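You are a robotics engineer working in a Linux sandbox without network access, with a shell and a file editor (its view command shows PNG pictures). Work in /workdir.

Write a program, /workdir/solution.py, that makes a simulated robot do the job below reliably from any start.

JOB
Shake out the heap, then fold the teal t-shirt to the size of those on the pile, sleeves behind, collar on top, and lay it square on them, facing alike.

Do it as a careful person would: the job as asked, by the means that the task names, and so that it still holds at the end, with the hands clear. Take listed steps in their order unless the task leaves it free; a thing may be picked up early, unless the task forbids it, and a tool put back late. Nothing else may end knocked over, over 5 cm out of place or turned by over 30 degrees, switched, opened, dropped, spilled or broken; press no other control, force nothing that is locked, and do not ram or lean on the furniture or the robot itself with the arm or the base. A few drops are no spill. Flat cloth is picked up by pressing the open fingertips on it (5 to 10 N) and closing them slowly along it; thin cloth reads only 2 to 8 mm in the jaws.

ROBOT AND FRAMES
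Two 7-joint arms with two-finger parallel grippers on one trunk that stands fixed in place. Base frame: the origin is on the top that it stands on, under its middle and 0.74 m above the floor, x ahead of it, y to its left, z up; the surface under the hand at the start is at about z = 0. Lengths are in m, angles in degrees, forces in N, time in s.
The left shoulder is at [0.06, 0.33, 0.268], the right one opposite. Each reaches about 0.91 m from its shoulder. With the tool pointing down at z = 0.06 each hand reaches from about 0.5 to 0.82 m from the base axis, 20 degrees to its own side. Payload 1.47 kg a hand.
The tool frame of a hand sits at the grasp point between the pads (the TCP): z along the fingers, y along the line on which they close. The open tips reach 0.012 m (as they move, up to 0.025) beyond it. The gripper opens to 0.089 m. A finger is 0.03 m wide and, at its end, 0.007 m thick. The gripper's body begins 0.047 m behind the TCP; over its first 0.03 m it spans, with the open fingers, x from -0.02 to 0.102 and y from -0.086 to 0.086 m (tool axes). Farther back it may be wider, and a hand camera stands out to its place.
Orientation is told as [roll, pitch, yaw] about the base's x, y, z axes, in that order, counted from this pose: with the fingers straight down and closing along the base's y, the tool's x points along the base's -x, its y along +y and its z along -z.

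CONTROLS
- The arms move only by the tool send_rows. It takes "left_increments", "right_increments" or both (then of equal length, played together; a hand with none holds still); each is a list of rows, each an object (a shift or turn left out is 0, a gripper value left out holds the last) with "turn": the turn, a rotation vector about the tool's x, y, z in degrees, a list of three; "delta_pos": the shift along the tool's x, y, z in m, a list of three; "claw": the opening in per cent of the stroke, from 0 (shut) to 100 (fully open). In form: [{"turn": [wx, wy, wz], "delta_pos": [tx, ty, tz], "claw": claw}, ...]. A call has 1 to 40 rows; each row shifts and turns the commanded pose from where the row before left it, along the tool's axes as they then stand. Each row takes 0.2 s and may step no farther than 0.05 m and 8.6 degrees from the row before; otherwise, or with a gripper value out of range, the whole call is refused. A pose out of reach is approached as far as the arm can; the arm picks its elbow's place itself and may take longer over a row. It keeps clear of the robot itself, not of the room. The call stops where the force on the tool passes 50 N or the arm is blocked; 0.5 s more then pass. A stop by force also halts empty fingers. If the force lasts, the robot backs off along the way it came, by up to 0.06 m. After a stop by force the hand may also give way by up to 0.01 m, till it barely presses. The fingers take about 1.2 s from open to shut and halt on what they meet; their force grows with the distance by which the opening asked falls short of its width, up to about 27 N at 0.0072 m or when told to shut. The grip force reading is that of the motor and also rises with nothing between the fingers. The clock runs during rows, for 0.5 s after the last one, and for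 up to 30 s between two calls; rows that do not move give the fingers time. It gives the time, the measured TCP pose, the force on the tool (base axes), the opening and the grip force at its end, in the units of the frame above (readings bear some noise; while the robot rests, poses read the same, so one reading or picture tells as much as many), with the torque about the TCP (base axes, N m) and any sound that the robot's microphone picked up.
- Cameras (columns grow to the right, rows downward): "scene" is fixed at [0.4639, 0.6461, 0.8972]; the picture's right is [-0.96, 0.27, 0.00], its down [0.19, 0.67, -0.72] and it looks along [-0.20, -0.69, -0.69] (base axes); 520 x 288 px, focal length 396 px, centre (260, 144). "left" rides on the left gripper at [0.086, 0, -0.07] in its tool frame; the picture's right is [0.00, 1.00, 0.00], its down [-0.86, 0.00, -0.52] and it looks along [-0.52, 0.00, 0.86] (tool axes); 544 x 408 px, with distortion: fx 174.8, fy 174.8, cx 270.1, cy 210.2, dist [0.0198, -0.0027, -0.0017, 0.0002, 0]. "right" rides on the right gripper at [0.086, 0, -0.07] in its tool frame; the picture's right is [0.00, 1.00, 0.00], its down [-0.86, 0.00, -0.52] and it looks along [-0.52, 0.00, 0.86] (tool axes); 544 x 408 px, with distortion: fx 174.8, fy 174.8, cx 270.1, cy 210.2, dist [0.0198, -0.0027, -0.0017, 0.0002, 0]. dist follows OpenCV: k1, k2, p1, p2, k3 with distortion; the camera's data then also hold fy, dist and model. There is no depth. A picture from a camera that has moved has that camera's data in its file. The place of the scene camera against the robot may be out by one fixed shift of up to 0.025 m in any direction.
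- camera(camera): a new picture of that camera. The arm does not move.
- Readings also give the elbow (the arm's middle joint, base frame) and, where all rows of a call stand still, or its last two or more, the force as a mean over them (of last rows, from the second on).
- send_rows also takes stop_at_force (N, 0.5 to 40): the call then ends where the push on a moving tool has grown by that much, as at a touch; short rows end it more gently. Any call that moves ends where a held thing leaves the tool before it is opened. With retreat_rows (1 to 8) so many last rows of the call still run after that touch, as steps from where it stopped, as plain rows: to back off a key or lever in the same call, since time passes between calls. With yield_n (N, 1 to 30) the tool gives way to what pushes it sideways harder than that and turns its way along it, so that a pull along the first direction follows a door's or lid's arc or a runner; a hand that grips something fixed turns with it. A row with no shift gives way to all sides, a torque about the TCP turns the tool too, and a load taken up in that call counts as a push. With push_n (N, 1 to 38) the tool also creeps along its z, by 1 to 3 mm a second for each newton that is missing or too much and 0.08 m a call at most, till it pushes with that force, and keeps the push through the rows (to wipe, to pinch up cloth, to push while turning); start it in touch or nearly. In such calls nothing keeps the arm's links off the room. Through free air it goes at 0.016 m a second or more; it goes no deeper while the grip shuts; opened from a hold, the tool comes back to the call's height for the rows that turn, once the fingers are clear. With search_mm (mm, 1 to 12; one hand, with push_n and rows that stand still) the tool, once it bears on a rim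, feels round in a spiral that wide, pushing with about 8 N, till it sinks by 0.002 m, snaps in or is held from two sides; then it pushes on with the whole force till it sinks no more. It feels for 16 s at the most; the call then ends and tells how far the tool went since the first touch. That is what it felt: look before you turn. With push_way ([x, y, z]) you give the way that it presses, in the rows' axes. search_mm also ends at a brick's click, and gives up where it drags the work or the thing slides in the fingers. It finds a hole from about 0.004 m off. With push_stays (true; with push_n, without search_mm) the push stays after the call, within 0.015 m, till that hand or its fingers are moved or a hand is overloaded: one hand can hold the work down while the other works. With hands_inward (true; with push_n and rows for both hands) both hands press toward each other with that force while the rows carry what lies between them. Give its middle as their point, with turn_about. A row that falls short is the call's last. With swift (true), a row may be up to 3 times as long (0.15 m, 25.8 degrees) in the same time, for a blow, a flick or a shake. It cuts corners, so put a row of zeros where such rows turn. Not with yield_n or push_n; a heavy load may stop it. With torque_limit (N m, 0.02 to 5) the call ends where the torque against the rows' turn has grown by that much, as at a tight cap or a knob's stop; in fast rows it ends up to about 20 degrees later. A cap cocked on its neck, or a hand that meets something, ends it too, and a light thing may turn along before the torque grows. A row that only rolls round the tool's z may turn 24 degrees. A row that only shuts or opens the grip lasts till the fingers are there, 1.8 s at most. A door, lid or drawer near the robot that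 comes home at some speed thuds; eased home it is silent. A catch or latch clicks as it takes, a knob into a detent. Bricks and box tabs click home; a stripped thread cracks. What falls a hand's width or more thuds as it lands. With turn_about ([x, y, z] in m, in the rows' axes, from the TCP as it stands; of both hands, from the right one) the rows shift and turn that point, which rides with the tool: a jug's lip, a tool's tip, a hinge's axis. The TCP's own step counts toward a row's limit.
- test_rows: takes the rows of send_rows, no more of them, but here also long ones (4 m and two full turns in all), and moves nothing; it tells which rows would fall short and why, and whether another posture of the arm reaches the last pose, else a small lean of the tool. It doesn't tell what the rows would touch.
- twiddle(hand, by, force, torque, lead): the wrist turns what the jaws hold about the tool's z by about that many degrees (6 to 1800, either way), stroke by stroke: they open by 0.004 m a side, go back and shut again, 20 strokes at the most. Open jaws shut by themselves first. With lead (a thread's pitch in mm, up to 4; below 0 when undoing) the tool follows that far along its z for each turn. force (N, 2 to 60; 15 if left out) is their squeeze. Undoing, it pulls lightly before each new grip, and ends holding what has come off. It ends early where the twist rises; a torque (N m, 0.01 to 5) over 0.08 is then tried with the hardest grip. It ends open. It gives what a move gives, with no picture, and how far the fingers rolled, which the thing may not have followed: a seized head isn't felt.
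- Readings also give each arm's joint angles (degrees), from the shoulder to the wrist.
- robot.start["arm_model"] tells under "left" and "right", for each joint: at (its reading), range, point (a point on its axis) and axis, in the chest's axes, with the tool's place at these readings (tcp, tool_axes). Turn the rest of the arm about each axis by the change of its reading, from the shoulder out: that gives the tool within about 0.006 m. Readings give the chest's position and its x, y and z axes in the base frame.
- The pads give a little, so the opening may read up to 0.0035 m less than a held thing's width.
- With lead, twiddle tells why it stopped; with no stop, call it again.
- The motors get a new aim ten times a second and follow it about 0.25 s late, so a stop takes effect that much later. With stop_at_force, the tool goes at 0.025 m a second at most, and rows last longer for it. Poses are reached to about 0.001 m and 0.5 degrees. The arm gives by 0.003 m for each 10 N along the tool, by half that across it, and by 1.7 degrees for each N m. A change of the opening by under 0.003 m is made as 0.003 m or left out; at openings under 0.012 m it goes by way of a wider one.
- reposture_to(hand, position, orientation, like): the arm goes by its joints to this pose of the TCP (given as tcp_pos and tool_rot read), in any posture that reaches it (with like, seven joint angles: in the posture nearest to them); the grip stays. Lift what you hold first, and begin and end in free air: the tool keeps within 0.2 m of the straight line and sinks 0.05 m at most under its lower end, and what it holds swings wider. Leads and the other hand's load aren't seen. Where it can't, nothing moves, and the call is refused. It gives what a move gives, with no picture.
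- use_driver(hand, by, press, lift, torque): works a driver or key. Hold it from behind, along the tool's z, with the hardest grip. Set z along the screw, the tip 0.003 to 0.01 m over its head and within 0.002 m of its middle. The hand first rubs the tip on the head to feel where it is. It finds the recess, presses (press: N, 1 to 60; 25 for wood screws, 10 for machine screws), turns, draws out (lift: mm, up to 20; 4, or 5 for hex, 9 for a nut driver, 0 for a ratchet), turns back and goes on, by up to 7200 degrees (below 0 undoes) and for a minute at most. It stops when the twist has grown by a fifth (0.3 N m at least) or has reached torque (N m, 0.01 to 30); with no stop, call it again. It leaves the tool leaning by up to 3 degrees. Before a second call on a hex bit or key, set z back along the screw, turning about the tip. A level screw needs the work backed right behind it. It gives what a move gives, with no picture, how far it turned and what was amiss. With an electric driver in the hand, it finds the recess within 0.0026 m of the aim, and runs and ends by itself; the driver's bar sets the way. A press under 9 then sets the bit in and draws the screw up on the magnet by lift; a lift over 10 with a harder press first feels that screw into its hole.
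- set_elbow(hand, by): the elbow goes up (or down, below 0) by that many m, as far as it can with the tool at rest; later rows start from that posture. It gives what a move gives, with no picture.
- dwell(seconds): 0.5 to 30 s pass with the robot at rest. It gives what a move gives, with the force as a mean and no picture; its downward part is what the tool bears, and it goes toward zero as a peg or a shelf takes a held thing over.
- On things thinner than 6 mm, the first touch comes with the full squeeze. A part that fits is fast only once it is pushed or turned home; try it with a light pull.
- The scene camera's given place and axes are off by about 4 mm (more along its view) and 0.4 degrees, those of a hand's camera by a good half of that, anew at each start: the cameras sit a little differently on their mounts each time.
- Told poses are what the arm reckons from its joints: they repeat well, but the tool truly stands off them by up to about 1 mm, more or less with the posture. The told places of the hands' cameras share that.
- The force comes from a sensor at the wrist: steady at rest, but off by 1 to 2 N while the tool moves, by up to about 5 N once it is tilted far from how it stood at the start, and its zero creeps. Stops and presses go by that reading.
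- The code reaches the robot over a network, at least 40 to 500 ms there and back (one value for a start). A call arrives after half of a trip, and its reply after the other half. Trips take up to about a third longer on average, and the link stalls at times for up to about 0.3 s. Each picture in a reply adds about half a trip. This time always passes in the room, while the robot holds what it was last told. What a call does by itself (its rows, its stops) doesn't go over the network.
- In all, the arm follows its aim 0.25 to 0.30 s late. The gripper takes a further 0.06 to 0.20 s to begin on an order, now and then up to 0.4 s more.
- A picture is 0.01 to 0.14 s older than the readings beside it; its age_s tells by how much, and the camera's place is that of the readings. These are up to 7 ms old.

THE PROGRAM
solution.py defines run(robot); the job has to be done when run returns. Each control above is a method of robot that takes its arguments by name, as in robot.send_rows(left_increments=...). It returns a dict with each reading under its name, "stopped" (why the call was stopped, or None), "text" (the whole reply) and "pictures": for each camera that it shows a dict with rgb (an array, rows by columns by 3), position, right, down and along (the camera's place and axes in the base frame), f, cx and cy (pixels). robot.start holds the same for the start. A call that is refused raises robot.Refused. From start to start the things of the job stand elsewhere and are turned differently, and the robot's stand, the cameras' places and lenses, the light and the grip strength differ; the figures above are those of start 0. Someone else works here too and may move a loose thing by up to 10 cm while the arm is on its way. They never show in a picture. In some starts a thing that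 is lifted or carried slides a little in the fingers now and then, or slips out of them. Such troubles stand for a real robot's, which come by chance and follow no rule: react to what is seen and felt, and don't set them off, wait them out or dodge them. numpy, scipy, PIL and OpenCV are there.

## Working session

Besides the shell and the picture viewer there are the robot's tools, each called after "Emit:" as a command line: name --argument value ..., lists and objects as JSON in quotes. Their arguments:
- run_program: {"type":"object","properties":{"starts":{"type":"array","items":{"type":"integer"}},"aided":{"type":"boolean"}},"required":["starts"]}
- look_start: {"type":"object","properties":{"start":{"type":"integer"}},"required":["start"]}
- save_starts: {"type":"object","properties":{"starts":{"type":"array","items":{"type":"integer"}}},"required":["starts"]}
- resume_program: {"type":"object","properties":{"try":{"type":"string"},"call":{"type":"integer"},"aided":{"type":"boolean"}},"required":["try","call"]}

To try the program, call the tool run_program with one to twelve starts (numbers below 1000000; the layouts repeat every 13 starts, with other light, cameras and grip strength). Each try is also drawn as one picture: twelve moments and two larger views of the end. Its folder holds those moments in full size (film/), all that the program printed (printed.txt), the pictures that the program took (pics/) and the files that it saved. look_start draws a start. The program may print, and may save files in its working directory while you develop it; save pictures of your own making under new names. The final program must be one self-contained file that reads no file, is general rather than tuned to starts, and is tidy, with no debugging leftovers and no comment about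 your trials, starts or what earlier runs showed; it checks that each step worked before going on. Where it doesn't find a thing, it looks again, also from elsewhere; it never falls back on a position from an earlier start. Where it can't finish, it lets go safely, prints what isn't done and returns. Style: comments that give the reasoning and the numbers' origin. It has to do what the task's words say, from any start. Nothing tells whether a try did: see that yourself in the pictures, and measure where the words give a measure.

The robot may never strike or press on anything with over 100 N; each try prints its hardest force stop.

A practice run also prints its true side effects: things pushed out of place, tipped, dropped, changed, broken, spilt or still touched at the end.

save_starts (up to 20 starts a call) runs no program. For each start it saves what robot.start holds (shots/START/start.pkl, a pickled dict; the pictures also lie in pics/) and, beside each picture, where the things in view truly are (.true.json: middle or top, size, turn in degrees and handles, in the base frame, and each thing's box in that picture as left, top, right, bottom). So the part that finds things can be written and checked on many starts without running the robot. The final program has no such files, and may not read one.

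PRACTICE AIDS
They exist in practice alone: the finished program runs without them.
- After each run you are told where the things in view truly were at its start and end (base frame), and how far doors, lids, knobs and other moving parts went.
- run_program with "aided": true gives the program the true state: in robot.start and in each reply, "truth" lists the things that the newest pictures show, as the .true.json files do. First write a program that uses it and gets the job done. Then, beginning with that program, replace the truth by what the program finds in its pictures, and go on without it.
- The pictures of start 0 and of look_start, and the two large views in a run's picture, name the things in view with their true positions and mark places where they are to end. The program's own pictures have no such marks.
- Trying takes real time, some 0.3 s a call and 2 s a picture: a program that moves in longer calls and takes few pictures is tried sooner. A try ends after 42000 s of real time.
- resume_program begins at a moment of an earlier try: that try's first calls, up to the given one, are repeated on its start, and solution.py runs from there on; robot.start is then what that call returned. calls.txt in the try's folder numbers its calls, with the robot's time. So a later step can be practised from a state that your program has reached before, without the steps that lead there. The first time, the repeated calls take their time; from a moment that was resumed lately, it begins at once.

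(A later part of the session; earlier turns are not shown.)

View /workdir/m_left.png

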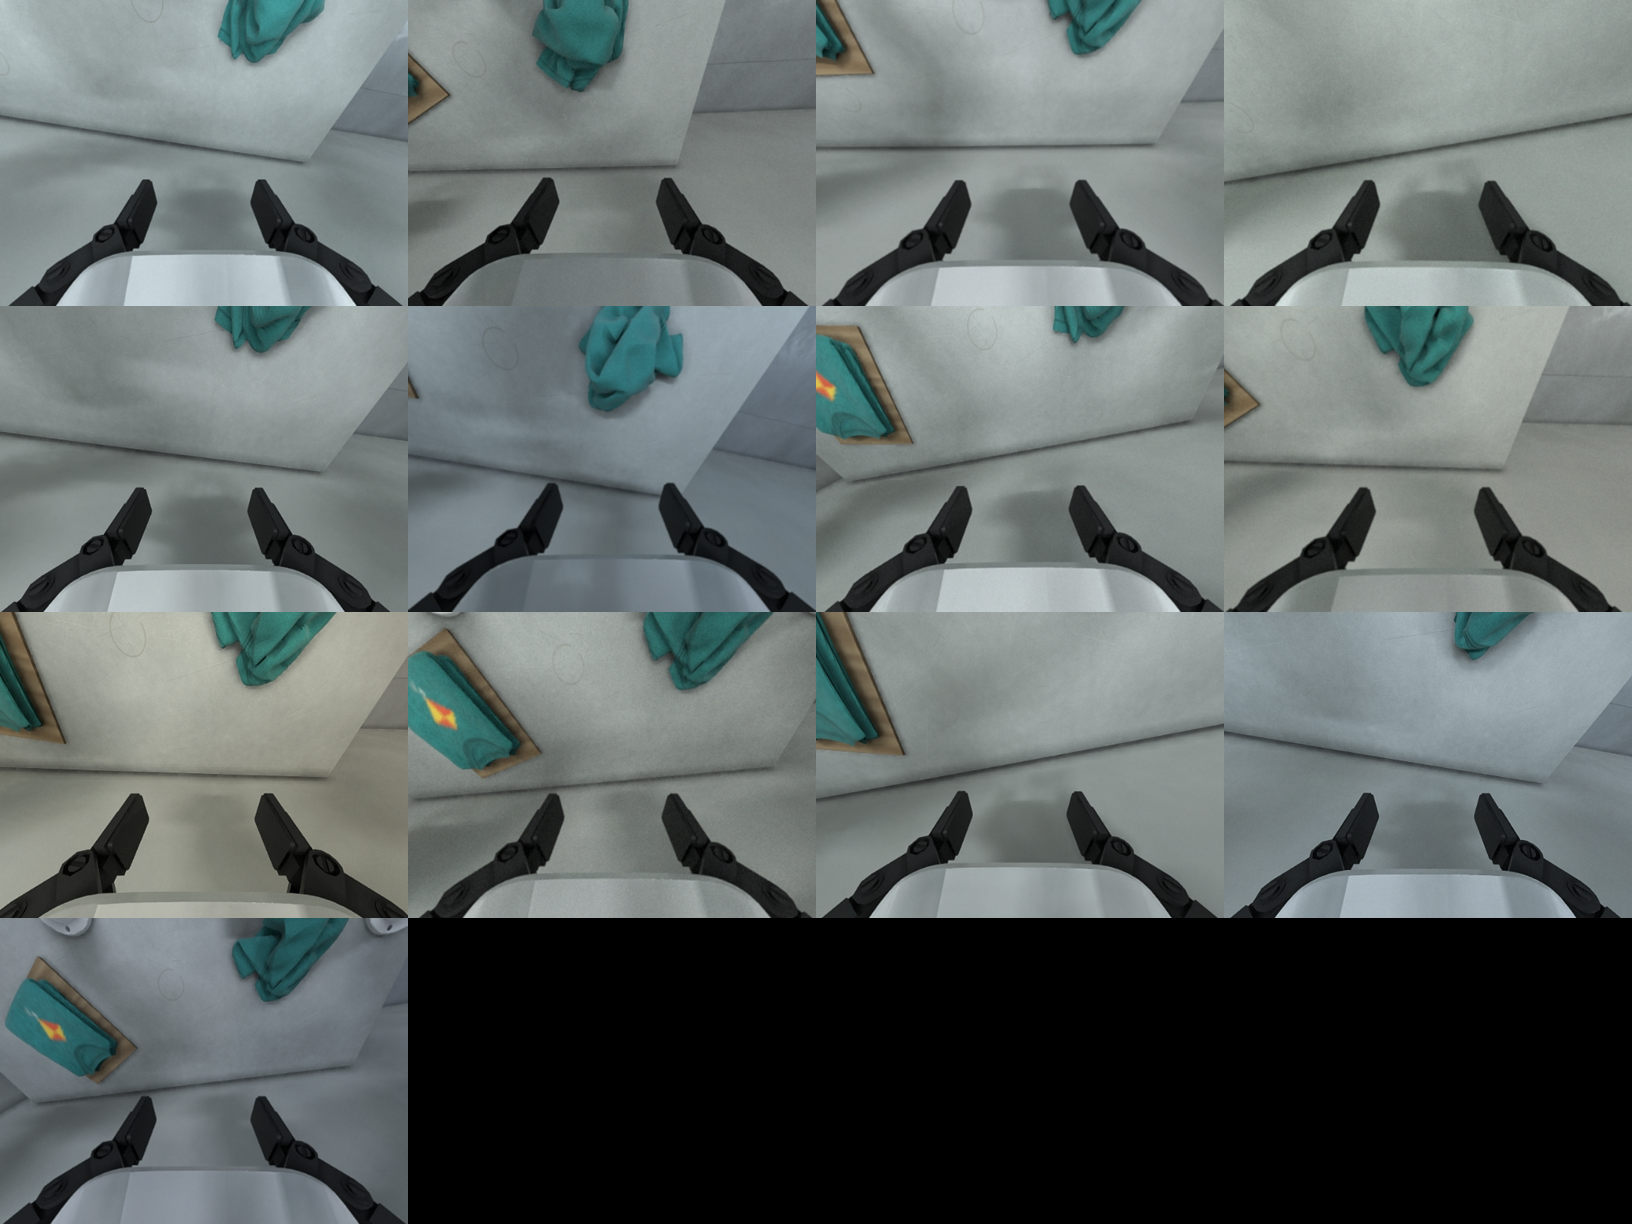

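```bash
cd /workdir && python3 -c "
import pickle,json
for i in range(13):
    s=pickle.load(open(f'shots/{i}/start.pkl','rb'))
    print(i,s['left_tcp_pos'],s['left_tool_rot'],s['left_joint angles'],s['right_tcp_pos'],s['right_tool_rot'],s['right_joint angles'],s['chest position'], s['arm_model']['left']['point'][0], s['arm_model']['right']['point'][0], s['pictures']['left']['f'],s['pictures']['right']['f'])
"; cat shots/7/pics/000_right.true.json; ls -la . pics
```

```text
0 [0.3884, -0.0498, 0.3245] [0.1, 0.0, -0.1] [43.0, 4.5, 6.5, 95.7, -0.6, 79.8, -130.6] [0.3075, -0.3456, 0.3114] [0.0, 0.1, 0.0] [-62.0, -61.2, 33.0, 138.5, 28.7, 97.3, 139.3] [-0.0, 0.0, 0.2681] [0.06, 0.33, 0.0] [0.06, -0.33, 0.0] 174.8 174.8
1 [0.3429, 0.5316, 0.3081] [0.0, 0.0, -0.2] [-49.7, -26.3, 11.5, 128.4, 5.2, 77.5, 139.3] [0.3863, 0.0641, 0.3327] [0.0, 0.1, 0.0] [45.2, 6.6, 5.6, 91.8, -0.6, 81.6, -129.2] [0.0001, -0.0002, 0.2681] [0.06, 0.33, 0.0] [0.06, -0.33, 0.0] 174.8 174.8
2 [0.3887, -0.0477, 0.3262] [0.0, 0.0, 0.0] [67.0, 4.4, -18.9, 95.8, 1.5, 80.0, -132.1] [0.3629, -0.5281, 0.3339] [0.0, 0.0, 0.0] [-52.7, -23.7, 15.6, 121.7, 6.3, 81.3, 140.7] [-0.0, -0.0001, 0.268] [0.06, 0.33, 0.0] [0.06, -0.33, 0.0] 174.8 174.8
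3 [0.4611, -0.0361, 0.2121] [0.0, 0.0, -0.1] [31.3, 15.0, 12.4, 101.1, -3.5, 64.3, -135.2] [0.438, -0.4683, 0.2444] [0.1, -0.2, -0.1] [-63.1, -17.7, 39.0, 128.1, 12.2, 66.2, 149.7] [-0.0001, -0.0, 0.2682] [0.06, 0.33, 0.0] [0.06, -0.33, 0.0] 174.8 174.8
4 [0.3905, -0.0321, 0.2655] [0.0, 0.0, 0.1] [40.1, 2.7, 7.7, 107.6, -0.4, 69.7, -132.0] [0.3179, -0.3351, 0.2633] [0.5, 0.1, 0.0] [-57.4, -60.5, 37.1, 145.4, 32.1, 89.7, 142.6] [0.0, -0.0002, 0.268] [0.06, 0.33, 0.0] [0.06, -0.33, 0.0] 174.8 174.8
5 [0.392, 0.4216, 0.275] [0.0, 0.0, 0.0] [-59.4, -33.1, 35.4, 133.3, 19.1, 75.5, 146.5] [0.3203, 0.0104, 0.3209] [0.0, 0.0, 0.0] [47.2, -9.9, 5.0, 112.3, 0.9, 77.6, -128.1] [-0.0002, -0.0001, 0.2679] [0.06, 0.33, 0.0] [0.06, -0.33, 0.0] 174.8 174.8
6 [0.3892, -0.0404, 0.3358] [0.0, 0.0, 0.0] [-23.6, 34.7, 96.6, 93.2, -34.5, 91.1, -106.4] [0.4029, -0.4881, 0.2989] [0.0, 0.0, 0.0] [-61.4, -23.4, 30.6, 124.7, 12.0, 76.1, 144.1] [0.0001, 0.0001, 0.2681] [0.06, 0.33, 0.0] [0.06, -0.33, 0.0] 174.8 174.8
7 [0.393, 0.4568, 0.3111] [0.0, 0.0, 0.0] [-55.4, -27.6, 27.5, 126.2, 12.6, 79.0, 146.9] [0.3178, 0.0411, 0.3414] [0.0, 0.0, 0.0] [50.9, -5.3, 4.1, 104.2, 0.4, 81.1, -125.1] [0.0001, -0.0002, 0.2678] [0.06, 0.33, 0.0] [0.06, -0.33, 0.0] 174.8 174.8
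8 [0.3894, 0.0395, 0.2849] [0.0, 0.0, 0.0] [35.5, -7.5, 5.6, 115.8, 0.8, 71.7, -139.2] [0.4182, -0.4859, 0.2395] [-0.1, 0.0, 0.0] [-68.6, -20.9, 40.5, 130.7, 14.6, 66.1, 144.1] [-0.0001, -0.0002, 0.268] [0.06, 0.33, 0.0] [0.06, -0.33, 0.0] 174.8 174.8
9 [0.3186, -0.0354, 0.2803] [0.1, -0.1, 0.0] [35.9, -6.1, 18.0, 114.7, 1.9, 71.1, -126.9] [0.4172, -0.4861, 0.2799] [0.0, 0.0, 0.0] [-70.1, -22.9, 39.8, 125.3, 15.1, 73.3, 143.0] [-0.0, 0.0, 0.268] [0.06, 0.33, 0.0] [0.06, -0.33, 0.0] 174.8 174.8
10 [0.4607, -0.0437, 0.2123] [0.0, 0.0, 0.0] [32.9, 15.9, 11.4, 99.8, -3.4, 64.6, -134.7] [0.3869, -0.4981, 0.3423] [0.0, 0.0, 0.0] [-64.3, -25.3, 29.1, 119.1, 12.1, 83.5, 141.0] [-0.0001, -0.0001, 0.268] [0.06, 0.33, 0.0] [0.06, -0.33, 0.0] 174.8 174.8
11 [0.3862, -0.0657, 0.2536] [-0.1, 0.0, 0.0] [54.9, 7.3, -4.7, 103.9, 0.7, 68.7, -130.0] [0.3463, -0.3998, 0.3391] [0.0, 0.1, 0.0] [-53.0, -41.5, 26.1, 129.7, 17.0, 88.9, 146.9] [0.0001, 0.0001, 0.268] [0.06, 0.33, 0.0] [0.06, -0.33, 0.0] 174.8 174.8
12 [0.3166, -0.0511, 0.3298] [0.0, 0.0, 0.0] [34.3, -4.2, 20.8, 104.6, 1.5, 79.3, -125.2] [0.3543, -0.5265, 0.3422] [0.0, 0.0, 0.0] [-56.7, -25.6, 17.9, 121.5, 7.7, 83.1, 138.6] [0.0, 0.0001, 0.2681] [0.06, 0.33, 0.0] [0.06, -0.33, 0.0] 174.8 174.8
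{"time_s": 0.0, "things": [{"name": "teal t-shirt", "centre": [0.199, 0.461, 0.032], "corners": [[0.093, 0.482, 0.004], [0.197, 0.342, 0.005], [0.313, 0.427, 0.003], [0.202, 0.554, 0.006]], "top_z": 0.11, "own_corners": [[0.21, 0.504, 0.001], [0.227, 0.454, 0.002], [0.207, 0.348, 0.001], [0.146, 0.501, 0.001]], "lies_open": 0.2, "neck": [0.195, 0.426, 0.044], "box": [427, -3, 554, 148]}, {"name": "folded teal t-shirt", "centre": [0.277, -0.131, 0.039], "size": [0.189, 0.229, 0.021], "yaw": -65.0, "tilt": 0, "foot_top_z": [0.029, 0.05], "box": [105, 42, 244, 189]}, {"name": "folded teal t-shirt", "centre": [0.283, -0.131, 0.018], "size": [0.189, 0.229, 0.021], "yaw": -67.0, "tilt": 0, "foot_top_z": [0.006, 0.03], "box": [186, 48, 247, 185]}, {"name": "display board", "centre": [0.28, -0.127, 0.004], "size": [0.224, 0.27, 0.008], "yaw": -66.0, "tilt": 0, "foot_top_z": [0.0, 0.008], "box": [96, 15, 265, 201]}]}.:
total 6520
drwxr-xr-x  6 agent agent    4096 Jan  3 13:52 .
drwxr-xr-x 22 root  root     4096 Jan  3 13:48 ..
-rw-r--r--  1 agent agent 1971352 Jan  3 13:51 m_left.png
-rw-r--r--  1 agent agent 1945828 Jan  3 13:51 m_right.png
-rw-r--r--  1 agent agent 2727183 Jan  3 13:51 m_scene.png
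drwxr-xr-x  2 agent agent    4096 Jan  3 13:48 pics
drwxr-xr-x  3 agent agent    4096 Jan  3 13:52 runs
drwxr-xr-x 15 agent agent    4096 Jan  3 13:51 shots
drwxr-xr-x  3 agent agent    4096 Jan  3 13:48 start0

pics:
total 8
drwxr-xr-x 2 agent agent 4096 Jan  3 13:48 .
drwxr-xr-x 6 agent agent 4096 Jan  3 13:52 ..
```

```bash
mkdir -p /workdir/dev && cd /workdir && mv m_*.png dev/ && cat > dev/viz.py <<'EOF'
import numpy as np, cv2, pickle, json
from PIL import Image
def project(p, P):
    d=P-np.asarray(p['position'])
    z=d@np.asarray(p['along']); zz=np.where(z>1e-3,z,1e-3)
    x=d@np.asarray(p['right'])/zz; y=d@np.asarray(p['down'])/zz
    ok=z>0.02
    if 'dist' in p and p['dist'] is not None:
        k1,k2,p1,p2,k3=p['dist']; r2=x*x+y*y
        ok&=r2<5
        k=1+k1*r2+k2*r2*r2+k3*r2**3
        x,y=x*k+2*p1*x*y+p2*(r2+2*x*x), y*k+p1*(r2+2*y*y)+2*p2*x*y
    return p['f']*x+p['cx'], p.get('fy',p['f'])*y+p['cy'], ok
def ortho(p,x0=-0.25,x1=0.75,y0=-0.95,y1=0.95,res=0.0025,z=0,hand=True):
    xs=np.arange(x1,x0,-res); ys=np.arange(y1,y0,-res)
    X,Y=np.meshgrid(xs,ys,indexing='ij')
    u,v,ok=project(p,np.stack([X,Y,X*0+z],-1))
    h,w=p['rgb'].shape[:2]
    ok&=(u>=0)&(u<w-1)&(v>=0)&(v<h-1)
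    if 'dist' in p and hand: ok&=(v<335)
    im=cv2.remap(np.ascontiguousarray(p['rgb']),u.astype('f4'),v.astype('f4'),cv2.INTER_LINEAR)
    im[~ok]=0
    return im,ok
def grid(im,x1=0.75,y1=0.95,res=0.0025,step=0.1):
    im=im.copy()
    for x in np.arange(-1,1.01,step):
        for y in np.arange(-1.2,1.21,step):
            c=(int(round((y1-y)/res)),int(round((x1-x)/res)))
            cv2.circle(im,c,1 if abs(x)>1e-6 and abs(y)>1e-6 else 2,(255,0,0),-1)
    return im
def load(path):
    p=json.load(open(path[:-4]+'.json')); p['rgb']=np.array(Image.open(path).convert('RGB')); return p
EOF
cat > dev/o1.py <<'EOF'
import sys; sys.path.insert(0,'/workdir/dev')
from viz import *
ims=[]
for i in range(13):
    s=pickle.load(open(f'/workdir/shots/{i}/start.pkl','rb'))
    out=None
    for c in ['scene','left','right']:
        im,ok=ortho(s['pictures'][c])
        if out is None: out=im
        else:
            if c=='right':
                Y=np.arange(0.95,-0.95,-0.0025)[None,:]
                ok&=(Y<(s['left_tcp_pos'][1]+s['right_tcp_pos'][1])/2)
            out[ok]=im[ok]
    out=grid(out); cv2.putText(out,str(i),(10,30),0,1,(255,255,0),2)
    ims.append(out)
ims.append(ims[0]*0)
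for k,sl in enumerate([ims[:8],ims[8:]]):
    Image.fromarray(np.vstack([np.hstack(sl[j:j+2]) for j in range(0,len(sl),2)])).save(f'/workdir/dev/o{k}.png')
EOF
python3 dev/o1.py
```

```text
(no output)
```

View /workdir/dev/o0.png

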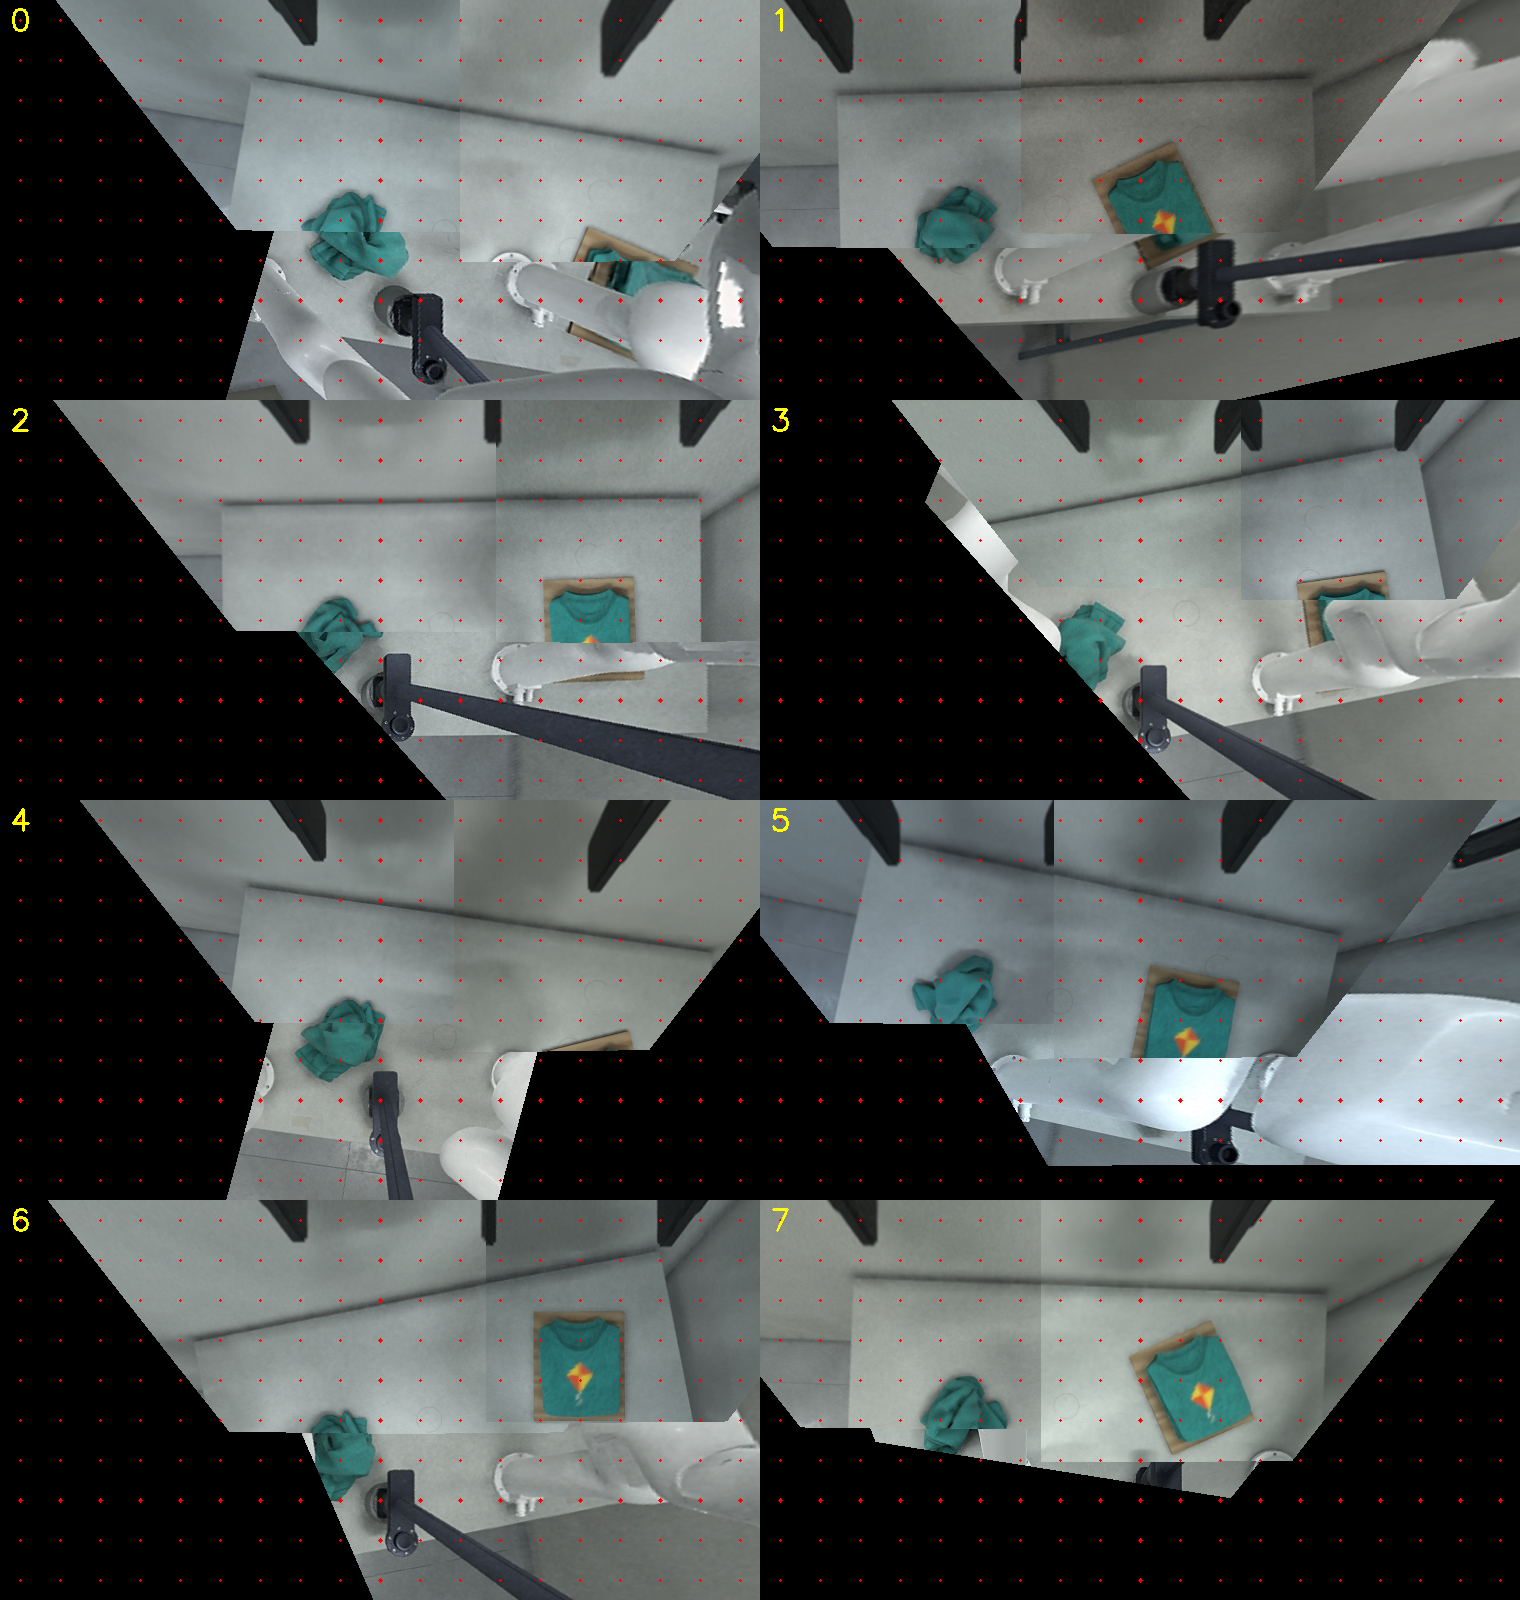

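View /workdir/dev/o1.png

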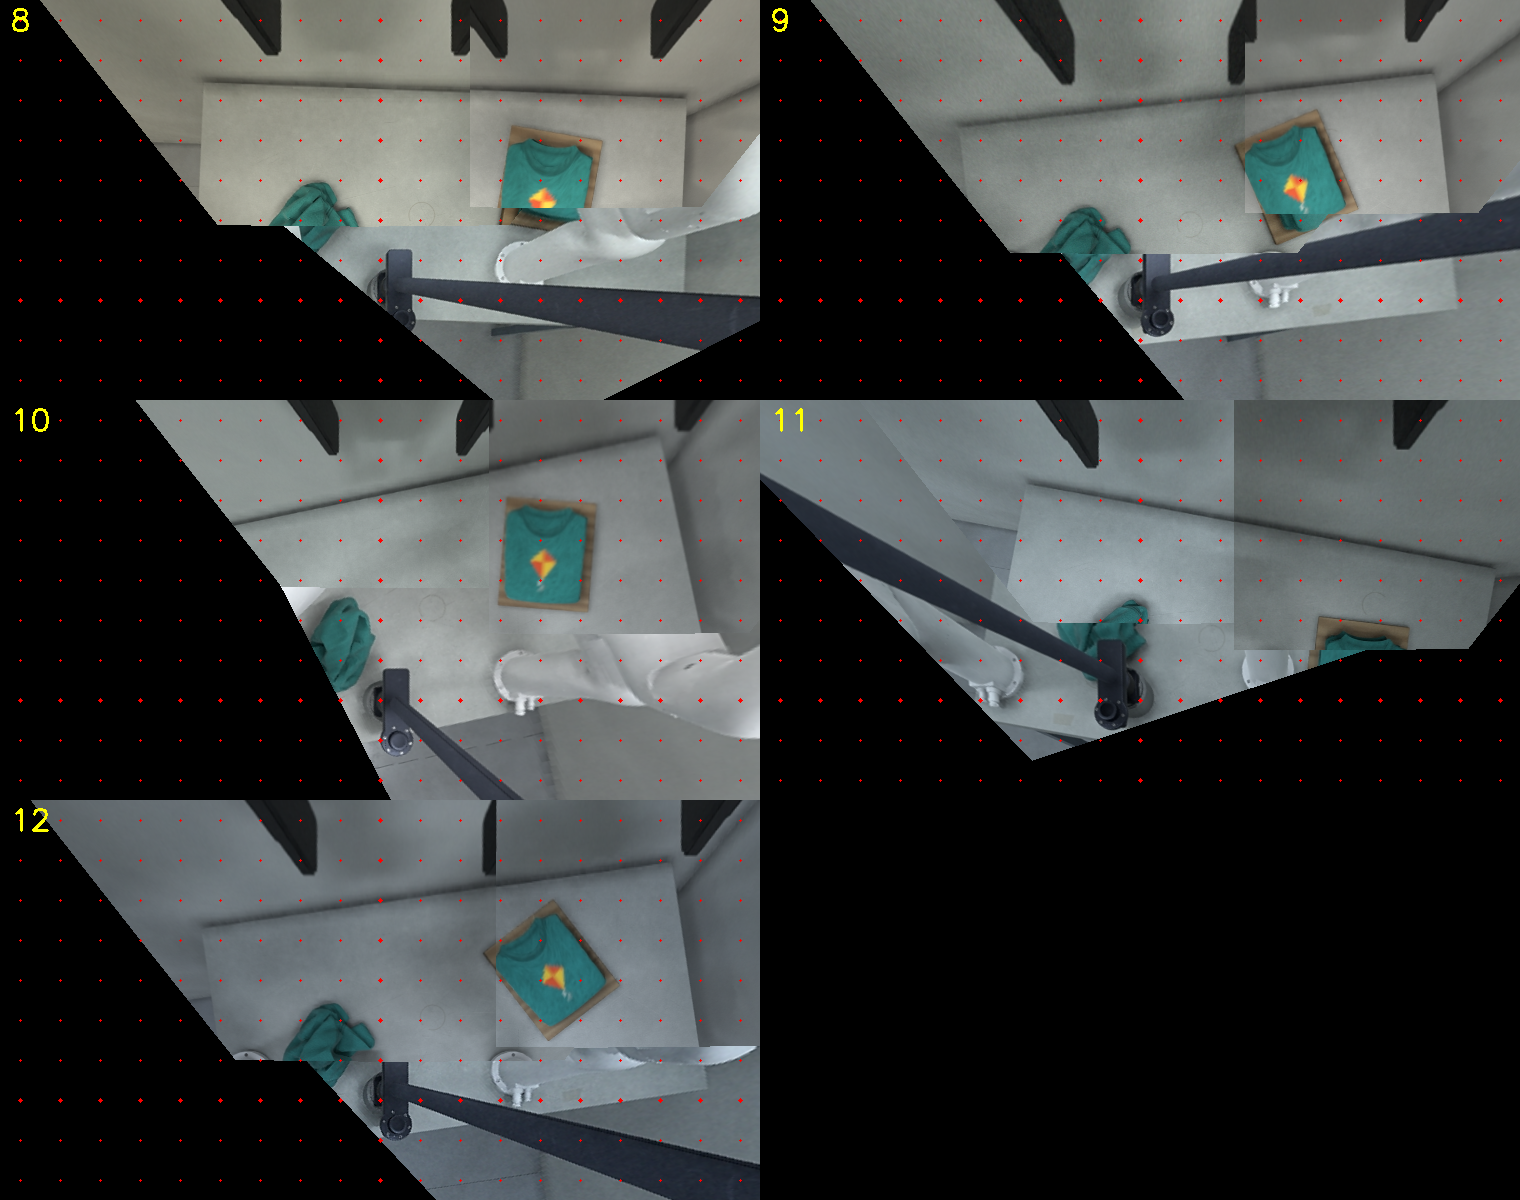

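```bash
cd /workdir && cat > dev/lib0.py <<'EOF'
import time, pickle
import numpy as np, cv2
from scipy.spatial.transform import Rotation as Rot
R0=np.diag([-1.,1.,-1.])
def rpy(r,p,y): return Rot.from_euler('xyz',[r,p,y],degrees=True).as_matrix()@R0
def to_rpy(R): return Rot.from_matrix(R@R0).as_euler('xyz',degrees=True)
def frame(z,x):
    z=np.array(z,float); z/=np.linalg.norm(z); x=np.array(x,float); x=x-z*(x@z); x/=np.linalg.norm(x)
    return np.stack([x,np.cross(z,x),z],1)
class Bot:
    def __init__(s,robot):
        s.r=robot; s.last=robot.start; s.n=0; s.t0=time.time()
    def pos(s,h): return np.array(s.last[h+'_tcp_pos'])
    def rot(s,h): return rpy(*s.last[h+'_tool_rot'])
    def note(s,tag,r):
        s.last={**s.last,**r}; s.n+=1
        print(f"[{s.n}] {tag} t={r.get('clock')} real={time.time()-s.t0:.0f} stop={r.get('stopped')} pics={list(r.get('pictures',{}))}")
        for h in ('left','right'):
            if h+'_tcp_pos' in r: print('    ',h,r[h+'_tcp_pos'],r[h+'_tool_rot'],'F',r[h+'_wrist_force'],'gap',r[h+'_finger_gap'],'q',r[h+'_joint angles'])
        for t in r.get('truth',[]) or []:
            if isinstance(t,dict) and t.get('name')=='teal t-shirt': print('     truth',t)
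        return r
    def rows(s,h,poses):
        p,R=s.pos(h),s.rot(h); out=[]
        for q,Q,c in poses:
            row={'delta_pos':[float(v) for v in R.T@(q-p)],'turn':[float(v) for v in Rot.from_matrix(R.T@Q).as_rotvec(degrees=True)]}
            if c is not None: row['claw']=float(c)
            out.append(row); p,R=q,Q
        return out
    def go(s,tag='go',step=0.045,turn=8,**kw):
        """left=[(p,R,claw),...] waypoints"""
        opts={k:v for k,v in kw.items() if k not in('left','right')}
        hs=[h for h in('left','right') if h in kw]
        W={h:(kw[h] if isinstance(kw[h],list) else [kw[h]]) for h in hs}
        cur={h:(s.pos(h),s.rot(h)) for h in hs}; P={h:[] for h in hs}
        for i in range(len(W[hs[0]])):
            tg={}
            for h in hs:
                w=W[h][i]; tg[h]=(cur[h][0] if w[0] is None else np.array(w[0],float),cur[h][1] if w[1] is None else w[1],w[2] if len(w)>2 else None)
            n=1
            for h in hs:
                n=max(n,int(np.ceil(np.linalg.norm(tg[h][0]-cur[h][0])/step)),int(np.ceil(np.degrees(Rot.from_matrix(cur[h][1].T@tg[h][1]).magnitude())/turn)))
            for h in hs:
                rv=Rot.from_matrix(cur[h][1].T@tg[h][1]).as_rotvec()
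                for k in range(1,n+1):
                    P[h].append((cur[h][0]+(tg[h][0]-cur[h][0])*k/n,cur[h][1]@Rot.from_rotvec(rv*k/n).as_matrix(),tg[h][2]))
                cur[h]=tg[h][:2]
        for a in range(0,len(P[hs[0]]),40):
            r=s.note(tag,s.r.send_rows(**{h+'_increments':s.rows(h,P[h][a:a+40]) for h in hs},**opts))
            if r['stopped']: print(r['text']); break
        return r
    def cam(s,c):
        r=s.r.camera(camera=c); s.note('cam '+c,r); return r['pictures'][c]
    def repo(s,h,p,R,like=None):
        kw={} if like is None else {'like':[float(v) for v in like]}
        return s.note('reposture',s.r.reposture_to(hand=h,position=[float(v) for v in p],orientation=[float(v) for v in to_rpy(R)],**kw))
EOF
cat > dev/e1.py <<'EOF'
def run(robot):
    b=Bot(robot)
    print(robot.start.get('truth'))
    # start 2
    r=b.go(left=([0.28,0.05,0.33],rpy(0,25,0)),right=([0.3,-0.45,0.35],rpy(0,25,0)))
    print(r['text']); print(r.keys())
    b.cam('left'); b.cam('right')
    r=b.go(right=([0.3,-0.3,0.35],rpy(0,-50,0)))
    b.cam('right')
    r=b.go(right=([0.3,-0.3,0.45],rpy(0,-50,0)))
    b.cam('right')
    b.go(right=([0.3,-0.3,0.33],rpy(0,0,0)))
    b.go(left=[([0.17,0.10,0.2],rpy(0,0,20)),([0.17,0.10,0.13],rpy(0,0,20))])
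    b.cam('left')
    b.go(left=([0.17,0.10,0.04],None),step=0.02)
    b.go(left=(None,None,0))
    b.cam('left')
    b.go(left=([0.2,0.10,0.3],None))
    b.go(right=([0.3,-0.2,0.25],rpy(30,0,0)))
    b.cam('right'); b.cam('scene')
    b.go(left=([0.2,0.10,0.45],None))
    b.cam('right'); b.cam('scene'); b.cam('left')
EOF
cat dev/lib0.py dev/e1.py > solution.py
```

```text
(no output)
```

Emit:
run_program --starts '[2]' --aided true

```text
start 2: the program ran to its end; ended at 23 s after 21 calls; force stops 0; side effects: child tee is still touched; picture: runs/003_start2/film.png
truly, at the start (base frame, m): teal t-shirt middle [0.144, 0.119, 0.032], its own corners (two of the hem, then the upper outer ends) [[0.153, 0.162, 0.001], [0.173, 0.113, 0.002], [0.157, 0.006, 0.001], [0.089, 0.156, 0.001]], the middle of its top edge [0.142, 0.084, 0.044], 20% lying open; folded teal t-shirt middle [0.164, -0.527, 0.039], turned -87.0 degrees; folded teal t-shirt middle [0.173, -0.524, 0.018], turned -89.0 degrees; display board middle [0.167, -0.525, 0.004], turned -88.0 degrees
truly, at the end (base frame, m): teal t-shirt middle [0.187, 0.097, 0.372], its own corners (two of the hem, then the upper outer ends) [[0.277, 0.117, 0.231], [0.221, 0.114, 0.296], [0.192, 0.018, 0.372], [0.129, 0.068, 0.253]], the middle of its top edge [0.182, 0.082, 0.443], 14% lying open; folded teal t-shirt middle [0.164, -0.527, 0.039], turned -87.0 degrees; folded teal t-shirt middle [0.173, -0.524, 0.018], turned -89.0 degrees; display board middle [0.167, -0.525, 0.004], turned -88.0 degrees
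17, 0.237], [0.284, 0.1, 0.113], [0.242, 0.182, 0.116]], 'top_z': 0.324, 'own_corners': [[0.274, 0.118, 0.079], [0.221, 0.114, 0.145], [0.192, 0.019, 0.221], [0.127, 0.07, 0.102]], 'lies_open': 0.15, 'neck': [0.182, 0.084, 0.292]}
[17] cam scene t=None real=145 stop=None pics=['scene']
     truth {'name': 'teal t-shirt', 'centre': [0.187, 0.098, 0.221], 'corners': [[0.093, 0.103, 0.097], [0.182, 0.017, 0.237], [0.285, 0.101, 0.113], [0.242, 0.182, 0.116]], 'top_z': 0.324, 'own_corners': [[0.275, 0.118, 0.079], [0.221, 0.115, 0.145], [0.192, 0.019, 0.221], [0.127, 0.071, 0.102]], 'lies_open': 0.15, 'neck': [0.182, 0.084, 0.292]}
[18] go t=22.0 real=166 stop=None pics=[]
     left [0.1996, 0.1003, 0.4493] [0.2, 0.1, 20.0] F [0.0, 0.0, -0.9] gap 0.0117 q [60.2, -34.0, -0.9, 110.3, -0.4, 103.9, -100.6]
     right [0.3006, -0.2006, 0.2499] [30.1, -0.1, 0.2] F [-0.4, -0.6, -0.1] gap 0.0889 q [-33.8, -54.8, 26.7, 153.7, 49.6, 91.0, 155.1]
     truth {'name': 'teal t-shirt', 'centre': [0.187, 0.097, 0.372], 'corners': [[0.091, 0.102, 0.248], [0.182, 0.016, 0.388], [0.285, 0.101, 0.264], [0.242, 0.182, 0.267]], 'top_z': 0.474, 'own_corners': [[0.276, 0.118, 0.23], [0.221, 0.114, 0.296], [0.192, 0.018, 0.371], [0.124, 0.07, 0.253]], 'lies_open': 0.15, 'neck': [0.182, 0.082, 0.443]}
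[19] cam right t=None real=169 stop=None pics=['right']
     truth {'name': 'teal t-shirt', 'centre': [0.187, 0.097, 0.372], 'corners': [[0.095, 0.1, 0.247], [0.182, 0.016, 0.388], [0.284, 0.099, 0.264], [0.242, 0.18, 0.266]], 'top_z': 0.475, 'own_corners': [[0.276, 0.116, 0.23], [0.221, 0.114, 0.296], [0.192, 0.018, 0.372], [0.129, 0.068, 0.253]], 'lies_open': 0.14, 'neck': [0.182, 0.082, 0.443]}
[20] cam scene t=None real=172 stop=None pics=['scene']
     truth {'name': 'teal t-shirt', 'centre': [0.187, 0.097, 0.373], 'corners': [[0.093, 0.102, 0.248], [0.182, 0.016, 0.388], [0.285, 0.099, 0.265], [0.242, 0.18, 0.267]], 'top_z': 0.475, 'own_corners': [[0.276, 0.116, 0.231], [0.221, 0.113, 0.296], [0.192, 0.018, 0.372], [0.127, 0.071, 0.253]], 'lies_open': 0.15, 'neck': [0.182, 0.082, 0.443]}
[21] cam left t=None real=175 stop=None pics=['left']
     truth {'name': 'teal t-shirt', 'centre': [0.187, 0.097, 0.373], 'corners': [[0.093, 0.101, 0.248], [0.181, 0.016, 0.388], [0.286, 0.101, 0.265], [0.242, 0.181, 0.267]], 'top_z': 0.475, 'own_corners': [[0.277, 0.118, 0.231], [0.221, 0.114, 0.296], [0.19, 0.018, 0.372], [0.126, 0.068, 0.253]], 'lies_open': 0.15, 'neck': [0.182, 0.082, 0.443]}
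```

```bash
ls -R /workdir/runs | tail -80
```

```text
/workdir/runs:
002_start7
003_start2

/workdir/runs/002_start7:
pics

/workdir/runs/002_start7/pics:
000_left.json
000_left.png
000_right.json
000_right.png
000_scene.json
000_scene.png

/workdir/runs/003_start2:
calls.txt
film
film.png
pics
printed.txt
solution.py

/workdir/runs/003_start2/film:
00_0s.png
01_6s.png
02_6s.png
03_11s.png
04_11s.png
05_17s.png
06_17s.png
07_20s.png
08_20s.png
09_22s.png
10_22s.png
11_23s.png

/workdir/runs/003_start2/pics:
000_left.json
000_left.png
000_right.json
000_right.png
000_scene.json
000_scene.png
002_left.json
002_left.png
003_right.json
003_right.png
005_right.json
005_right.png
008_right.json
008_right.png
012_left.json
012_left.png
016_left.json
016_left.png
019_right.json
019_right.png
020_scene.json
020_scene.png
022_right.json
022_right.png
023_scene.json
023_scene.png
024_left.json
024_left.png
```

```bash
cd /workdir/runs/003_start2; grep -v truth printed.txt | cut -c1-200| head -90; cat calls.txt | cut -c1-150; cat > /workdir/dev/mont.py <<'EOF'
import sys,os
from PIL import Image, ImageDraw
def mont(files,out,cols=3,w=544):
    ims=[Image.open(f).convert('RGB') for f in files]
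    ims=[i.resize((w,int(i.height*w/i.width)),Image.LANCZOS) for i in ims]
    h=max(i.height for i in ims); rows=(len(ims)+cols-1)//cols
    W=Image.new('RGB',(w*min(cols,len(ims)),h*rows))
    for k,(i,f) in enumerate(zip(ims,files)):
        ImageDraw.Draw(i).text((3,3),os.path.basename(f),fill=(255,255,0))
        W.paste(i,((k%cols)*w,(k//cols)*h))
    W.save(out)
if __name__=='__main__':
    a=sys.argv[1:]; cols=3; w=544
    while a[0].startswith('-'):
        if a[0]=='-c': cols=int(a[1])
        if a[0]=='-w': w=int(a[1])
        a=a[2:]
    mont(a,'/workdir/dev/m.png',cols,w)
EOF
python3 /workdir/dev/mont.py $(ls pics/*.png | tail -11)
```

```text
[{'name': 'teal t-shirt', 'centre': [0.144, 0.119, 0.032], 'corners': [[0.037, 0.136, 0.004], [0.148, 0.0, 0.005], [0.26, 0.09, 0.003], [0.144, 0.212, 0.006]], 'top_z': 0.11, 'own_corners': [[0.153, 0
[1] go t=1.4 real=2 stop=stopped in row 4 (right hand): the arm was blocked; the commanded pose is now the measured one pics=[]
     left [0.3231, 0.013, 0.3293] [-0.3, 14.8, 0.2] F [0.3, 0.2, 0.0] gap 0.0889 q [63.9, -4.9, -18.9, 104.6, 9.1, 90.4, -135.3]
     right [0.3221, -0.4814, 0.3414] [0.2, 15.0, -0.4] F [-0.7, -0.2, -0.2] gap 0.0889 q [-51.6, -24.3, 20.9, 118.8, 0.5, 96.9, 147.0]
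clock: 1.4
left_tcp_pos: [0.3231, 0.013, 0.3293]
left_tool_rot: [-0.3, 14.8, 0.2]
left_wrist_force: [0.3, 0.2, 0.0]
left_torque: [-0.04, 0.04, 0.03]
left_finger_gap: 0.0889
left_grip_force: 0.1
left_joint angles: [63.9, -4.9, -18.9, 104.6, 9.1, 90.4, -135.3]
left_elbow: [0.0859, 0.316, 0.5639]
right_tcp_pos: [0.3221, -0.4814, 0.3414]
right_tool_rot: [0.2, 15.0, -0.4]
right_wrist_force: [-0.7, -0.2, -0.2]
right_torque: [0.04, -0.09, -0.01]
right_finger_gap: 0.0889
right_grip_force: 0.0
right_joint angles: [-51.6, -24.3, 20.9, 118.8, 0.5, 96.9, 147.0]
right_elbow: [0.0281, -0.2592, 0.5551]
left joints allow a turn about the tool's z of: [40.0, -310.0]
right joints allow a turn about the tool's z of: [30.0, -360.0]
the right forearm leant on something, up to 30 N
chest position: [-0.0, 0.0, 0.268]
chest axes: [[1.0, 0.0001, 0.0], [-0.0001, 1.0, 0.0], [0.0, 0.0, 1.0]]
stops so far: 1
stopped in row 4 (right hand): the arm was blocked; the commanded pose is now the measured one
clock: 1.4
left_tcp_pos: [0.3231, 0.013, 0.3293]
left_tool_rot: [-0.3, 14.8, 0.2]
left_wrist_force: [0.3, 0.2, 0.0]
left_torque: [-0.04, 0.04, 0.03]
left_finger_gap: 0.0889
left_grip_force: 0.1
left_joint angles: [63.9, -4.9, -18.9, 104.6, 9.1, 90.4, -135.3]
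left_elbow: [0.0859, 0.316, 0.5639]
right_tcp_pos: [0.3221, -0.4814, 0.3414]
right_tool_rot: [0.2, 15.0, -0.4]
right_wrist_force: [-0.7, -0.2, -0.2]
right_torque: [0.04, -0.09, -0.01]
right_finger_gap: 0.0889
right_grip_force: 0.0
right_joint angles: [-51.6, -24.3, 20.9, 118.8, 0.5, 96.9, 147.0]
right_elbow: [0.0281, -0.2592, 0.5551]
left joints allow a turn about the tool's z of: [40.0, -310.0]
right joints allow a turn about the tool's z of: [30.0, -360.0]
the right forearm leant on something, up to 30 N
chest position: [-0.0, 0.0, 0.268]
chest axes: [[1.0, 0.0001, 0.0], [-0.0001, 1.0, 0.0], [0.0, 0.0, 1.0]]
stops so far: 1
stopped in row 4 (right hand): the arm was blocked; the commanded pose is now the measured one
[2] cam left t=None real=3 stop=None pics=['left']
[3] cam right t=None real=3 stop=None pics=['right']
[4] go t=4.3 real=7 stop=None pics=[]
     left [0.3226, 0.0117, 0.3288] [-0.3, 14.8, 0.1] F [0.2, 0.0, 0.1] gap 0.0889 q [64.0, -4.9, -18.8, 104.6, 9.1, 90.3, -135.3]
     right [0.3004, -0.3006, 0.3503] [-0.4, -49.9, 0.3] F [0.5, -0.3, -0.5] gap 0.0889 q [-32.6, -106.3, 17.1, 168.3, 41.0, 72.6, 153.3]
[5] cam right t=None real=8 stop=None pics=['right']
[6] go t=5.8 real=10 stop=None pics=[]
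     left [0.3227, 0.0117, 0.3288] [-0.3, 14.8, 0.1] F [0.3, 0.0, 0.0] gap 0.0889 q [64.0, -4.8, -18.8, 104.6, 9.1, 90.3, -135.3]
     right [0.3, -0.3006, 0.4501] [0.2, -50.1, -0.4] F [0.6, -0.1, -0.4] gap 0.0889 q [-36.9, -89.1, 11.1, 149.4, 36.4, 74.5, 152.9]
[7] cam right t=None real=10 stop=None pics=['right']
[8] go t=8.1 real=14 stop=None pics=[]
     left [0.3226, 0.0118, 0.3289] [-0.3, 14.8, 0.1] F [0.2, 0.2, -0.1] gap 0.0889 q [64.0, -4.9, -18.8, 104.6, 9.1, 90.3, -135.3]
     right [0.2995, -0.299, 0.3301] [0.1, 0.3, 0.1] F [0.3, -0.3, -0.1] gap 0.0889 q [-41.7, -56.4, 27.4, 136.4, 22.7, 96.5, 156.8]
[9] go t=11.0 real=17 stop=None pics=[]
     left [0.1704, 0.1001, 0.1303] [0.0, 0.1, 20.1] F [0.0, -0.1, 0.2] gap 0.0889 q [62.8, -37.3, 1.6, 166.4, 1.4, 50.9, -96.6]
     right [0.2995, -0.299, 0.3302] [0.1, 0.2, 0.1] F [0.1, -0.3, -0.3] gap 0.0889 q [-41.7, -56.5, 27.4, 136.5, 22.7, 96.5, 156.8]
[10] cam left t=None real=18 stop=None pics=['left']
[11] go t=12.9 real=29 stop=None pics=[]
     left [0.1698, 0.1005, 0.0397] [0.1, 0.1, 20.1] F [0.1, 0.2, 0.9] gap 0.0889 q [62.8, -17.4, 2.0, 172.1, 1.5, 25.5, -96.5]
     right [0.2994, -0.299, 0.3303] [0.1, 0.1, 0.1] F [0.5, -0.3, -0.2] gap 0.0889 q [-41.7, -56.5, 27.4, 136.5, 22.7, 96.5, 156.8]
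[12] go t=16.6 real=86 stop=None pics=[]
     left [0.1696, 0.0991, 0.0417] [0.2, 0.2, 20.0] F [-0.7, 1.7, 5.6] gap 0.0125 q [63.0, -17.6, 1.9, 171.7, 1.7, 26.1, -96.7]
     right [0.2994, -0.299, 0.3302] [0.1, 0.2, 0.1] F [0.2, -0.2, -0.1] gap 0.0889 q [-41.7, -56.5, 27.4, 136.5, 22.7, 96.5, 156.8]
[13] cam left t=None real=89 stop=None pics=['left']
[14] go t=18.6 real=121 stop=None pics=[]
     left [0.1996, 0.1013, 0.2988] [0.2, 0.1, 20.0] F [0.1, 0.0, -0.7] gap 0.0117 q [60.4, -42.1, -1.3, 140.7, -0.8, 81.6, -100.5]
     right [0.2995, -0.2989, 0.3303] [0.1, 0.2, 0.1] F [0.3, -0.2, -0.2] gap 0.0889 q [-41.7, -56.5, 27.4, 136.5, 22.7, 96.5, 156.8]
[15] go t=20.1 real=140 stop=None pics=[]
     left [0.1996, 0.1012, 0.2987] [0.1, 0.1, 20.0] F [-0.1, -0.1, -0.9] gap 0.0117 q [60.4, -42.2, -1.3, 140.8, -0.8, 81.5, -100.5]
     right [0.3003, -0.1998, 0.2496] [30.0, -0.1, 0.1] F [0.8, 0.0, -0.4] gap 0.0889 q [-33.7, -55.0, 26.8, 153.8, 49.7, 91.0, 155.4]
[16] cam right t=None real=143 stop=None pics=['right']
[17] cam scene t=None real=145 stop=None pics=['scene']
[18] go t=22.0 real=166 stop=None pics=[]
     left [0.1996, 0.1003, 0.4493] [0.2, 0.1, 20.0] F [0.0, 0.0, -0.9] gap 0.0117 q [60.2, -34.0, -0.9, 110.3, -0.4, 103.9, -100.6]
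     right [0.3006, -0.2006, 0.2499] [30.1, -0.1, 0.2] F [-0.4, -0.6, -0.1] gap 0.0889 q [-33.8, -54.8, 26.7, 153.7, 49.6, 91.0, 155.1]
[19] cam right t=None real=169 stop=None pics=['right']
[20] cam scene t=None real=172 stop=None pics=['scene']
[21] cam left t=None real=175 stop=None pics=['left']
1 1.4 s send_rows
2 1.5 s camera
3 1.7 s camera
4 4.3 s send_rows
5 4.4 s camera
6 5.8 s send_rows
7 5.9 s camera
8 8.1 s send_rows
9 11.0 s send_rows
10 11.1 s camera
11 12.9 s send_rows
12 16.6 s send_rows
13 16.7 s camera
14 18.6 s send_rows
15 20.1 s send_rows
16 20.3 s camera
17 20.5 s camera
18 22.0 s send_rows
19 22.2 s camera
20 22.4 s camera
21 22.6 s camera
```

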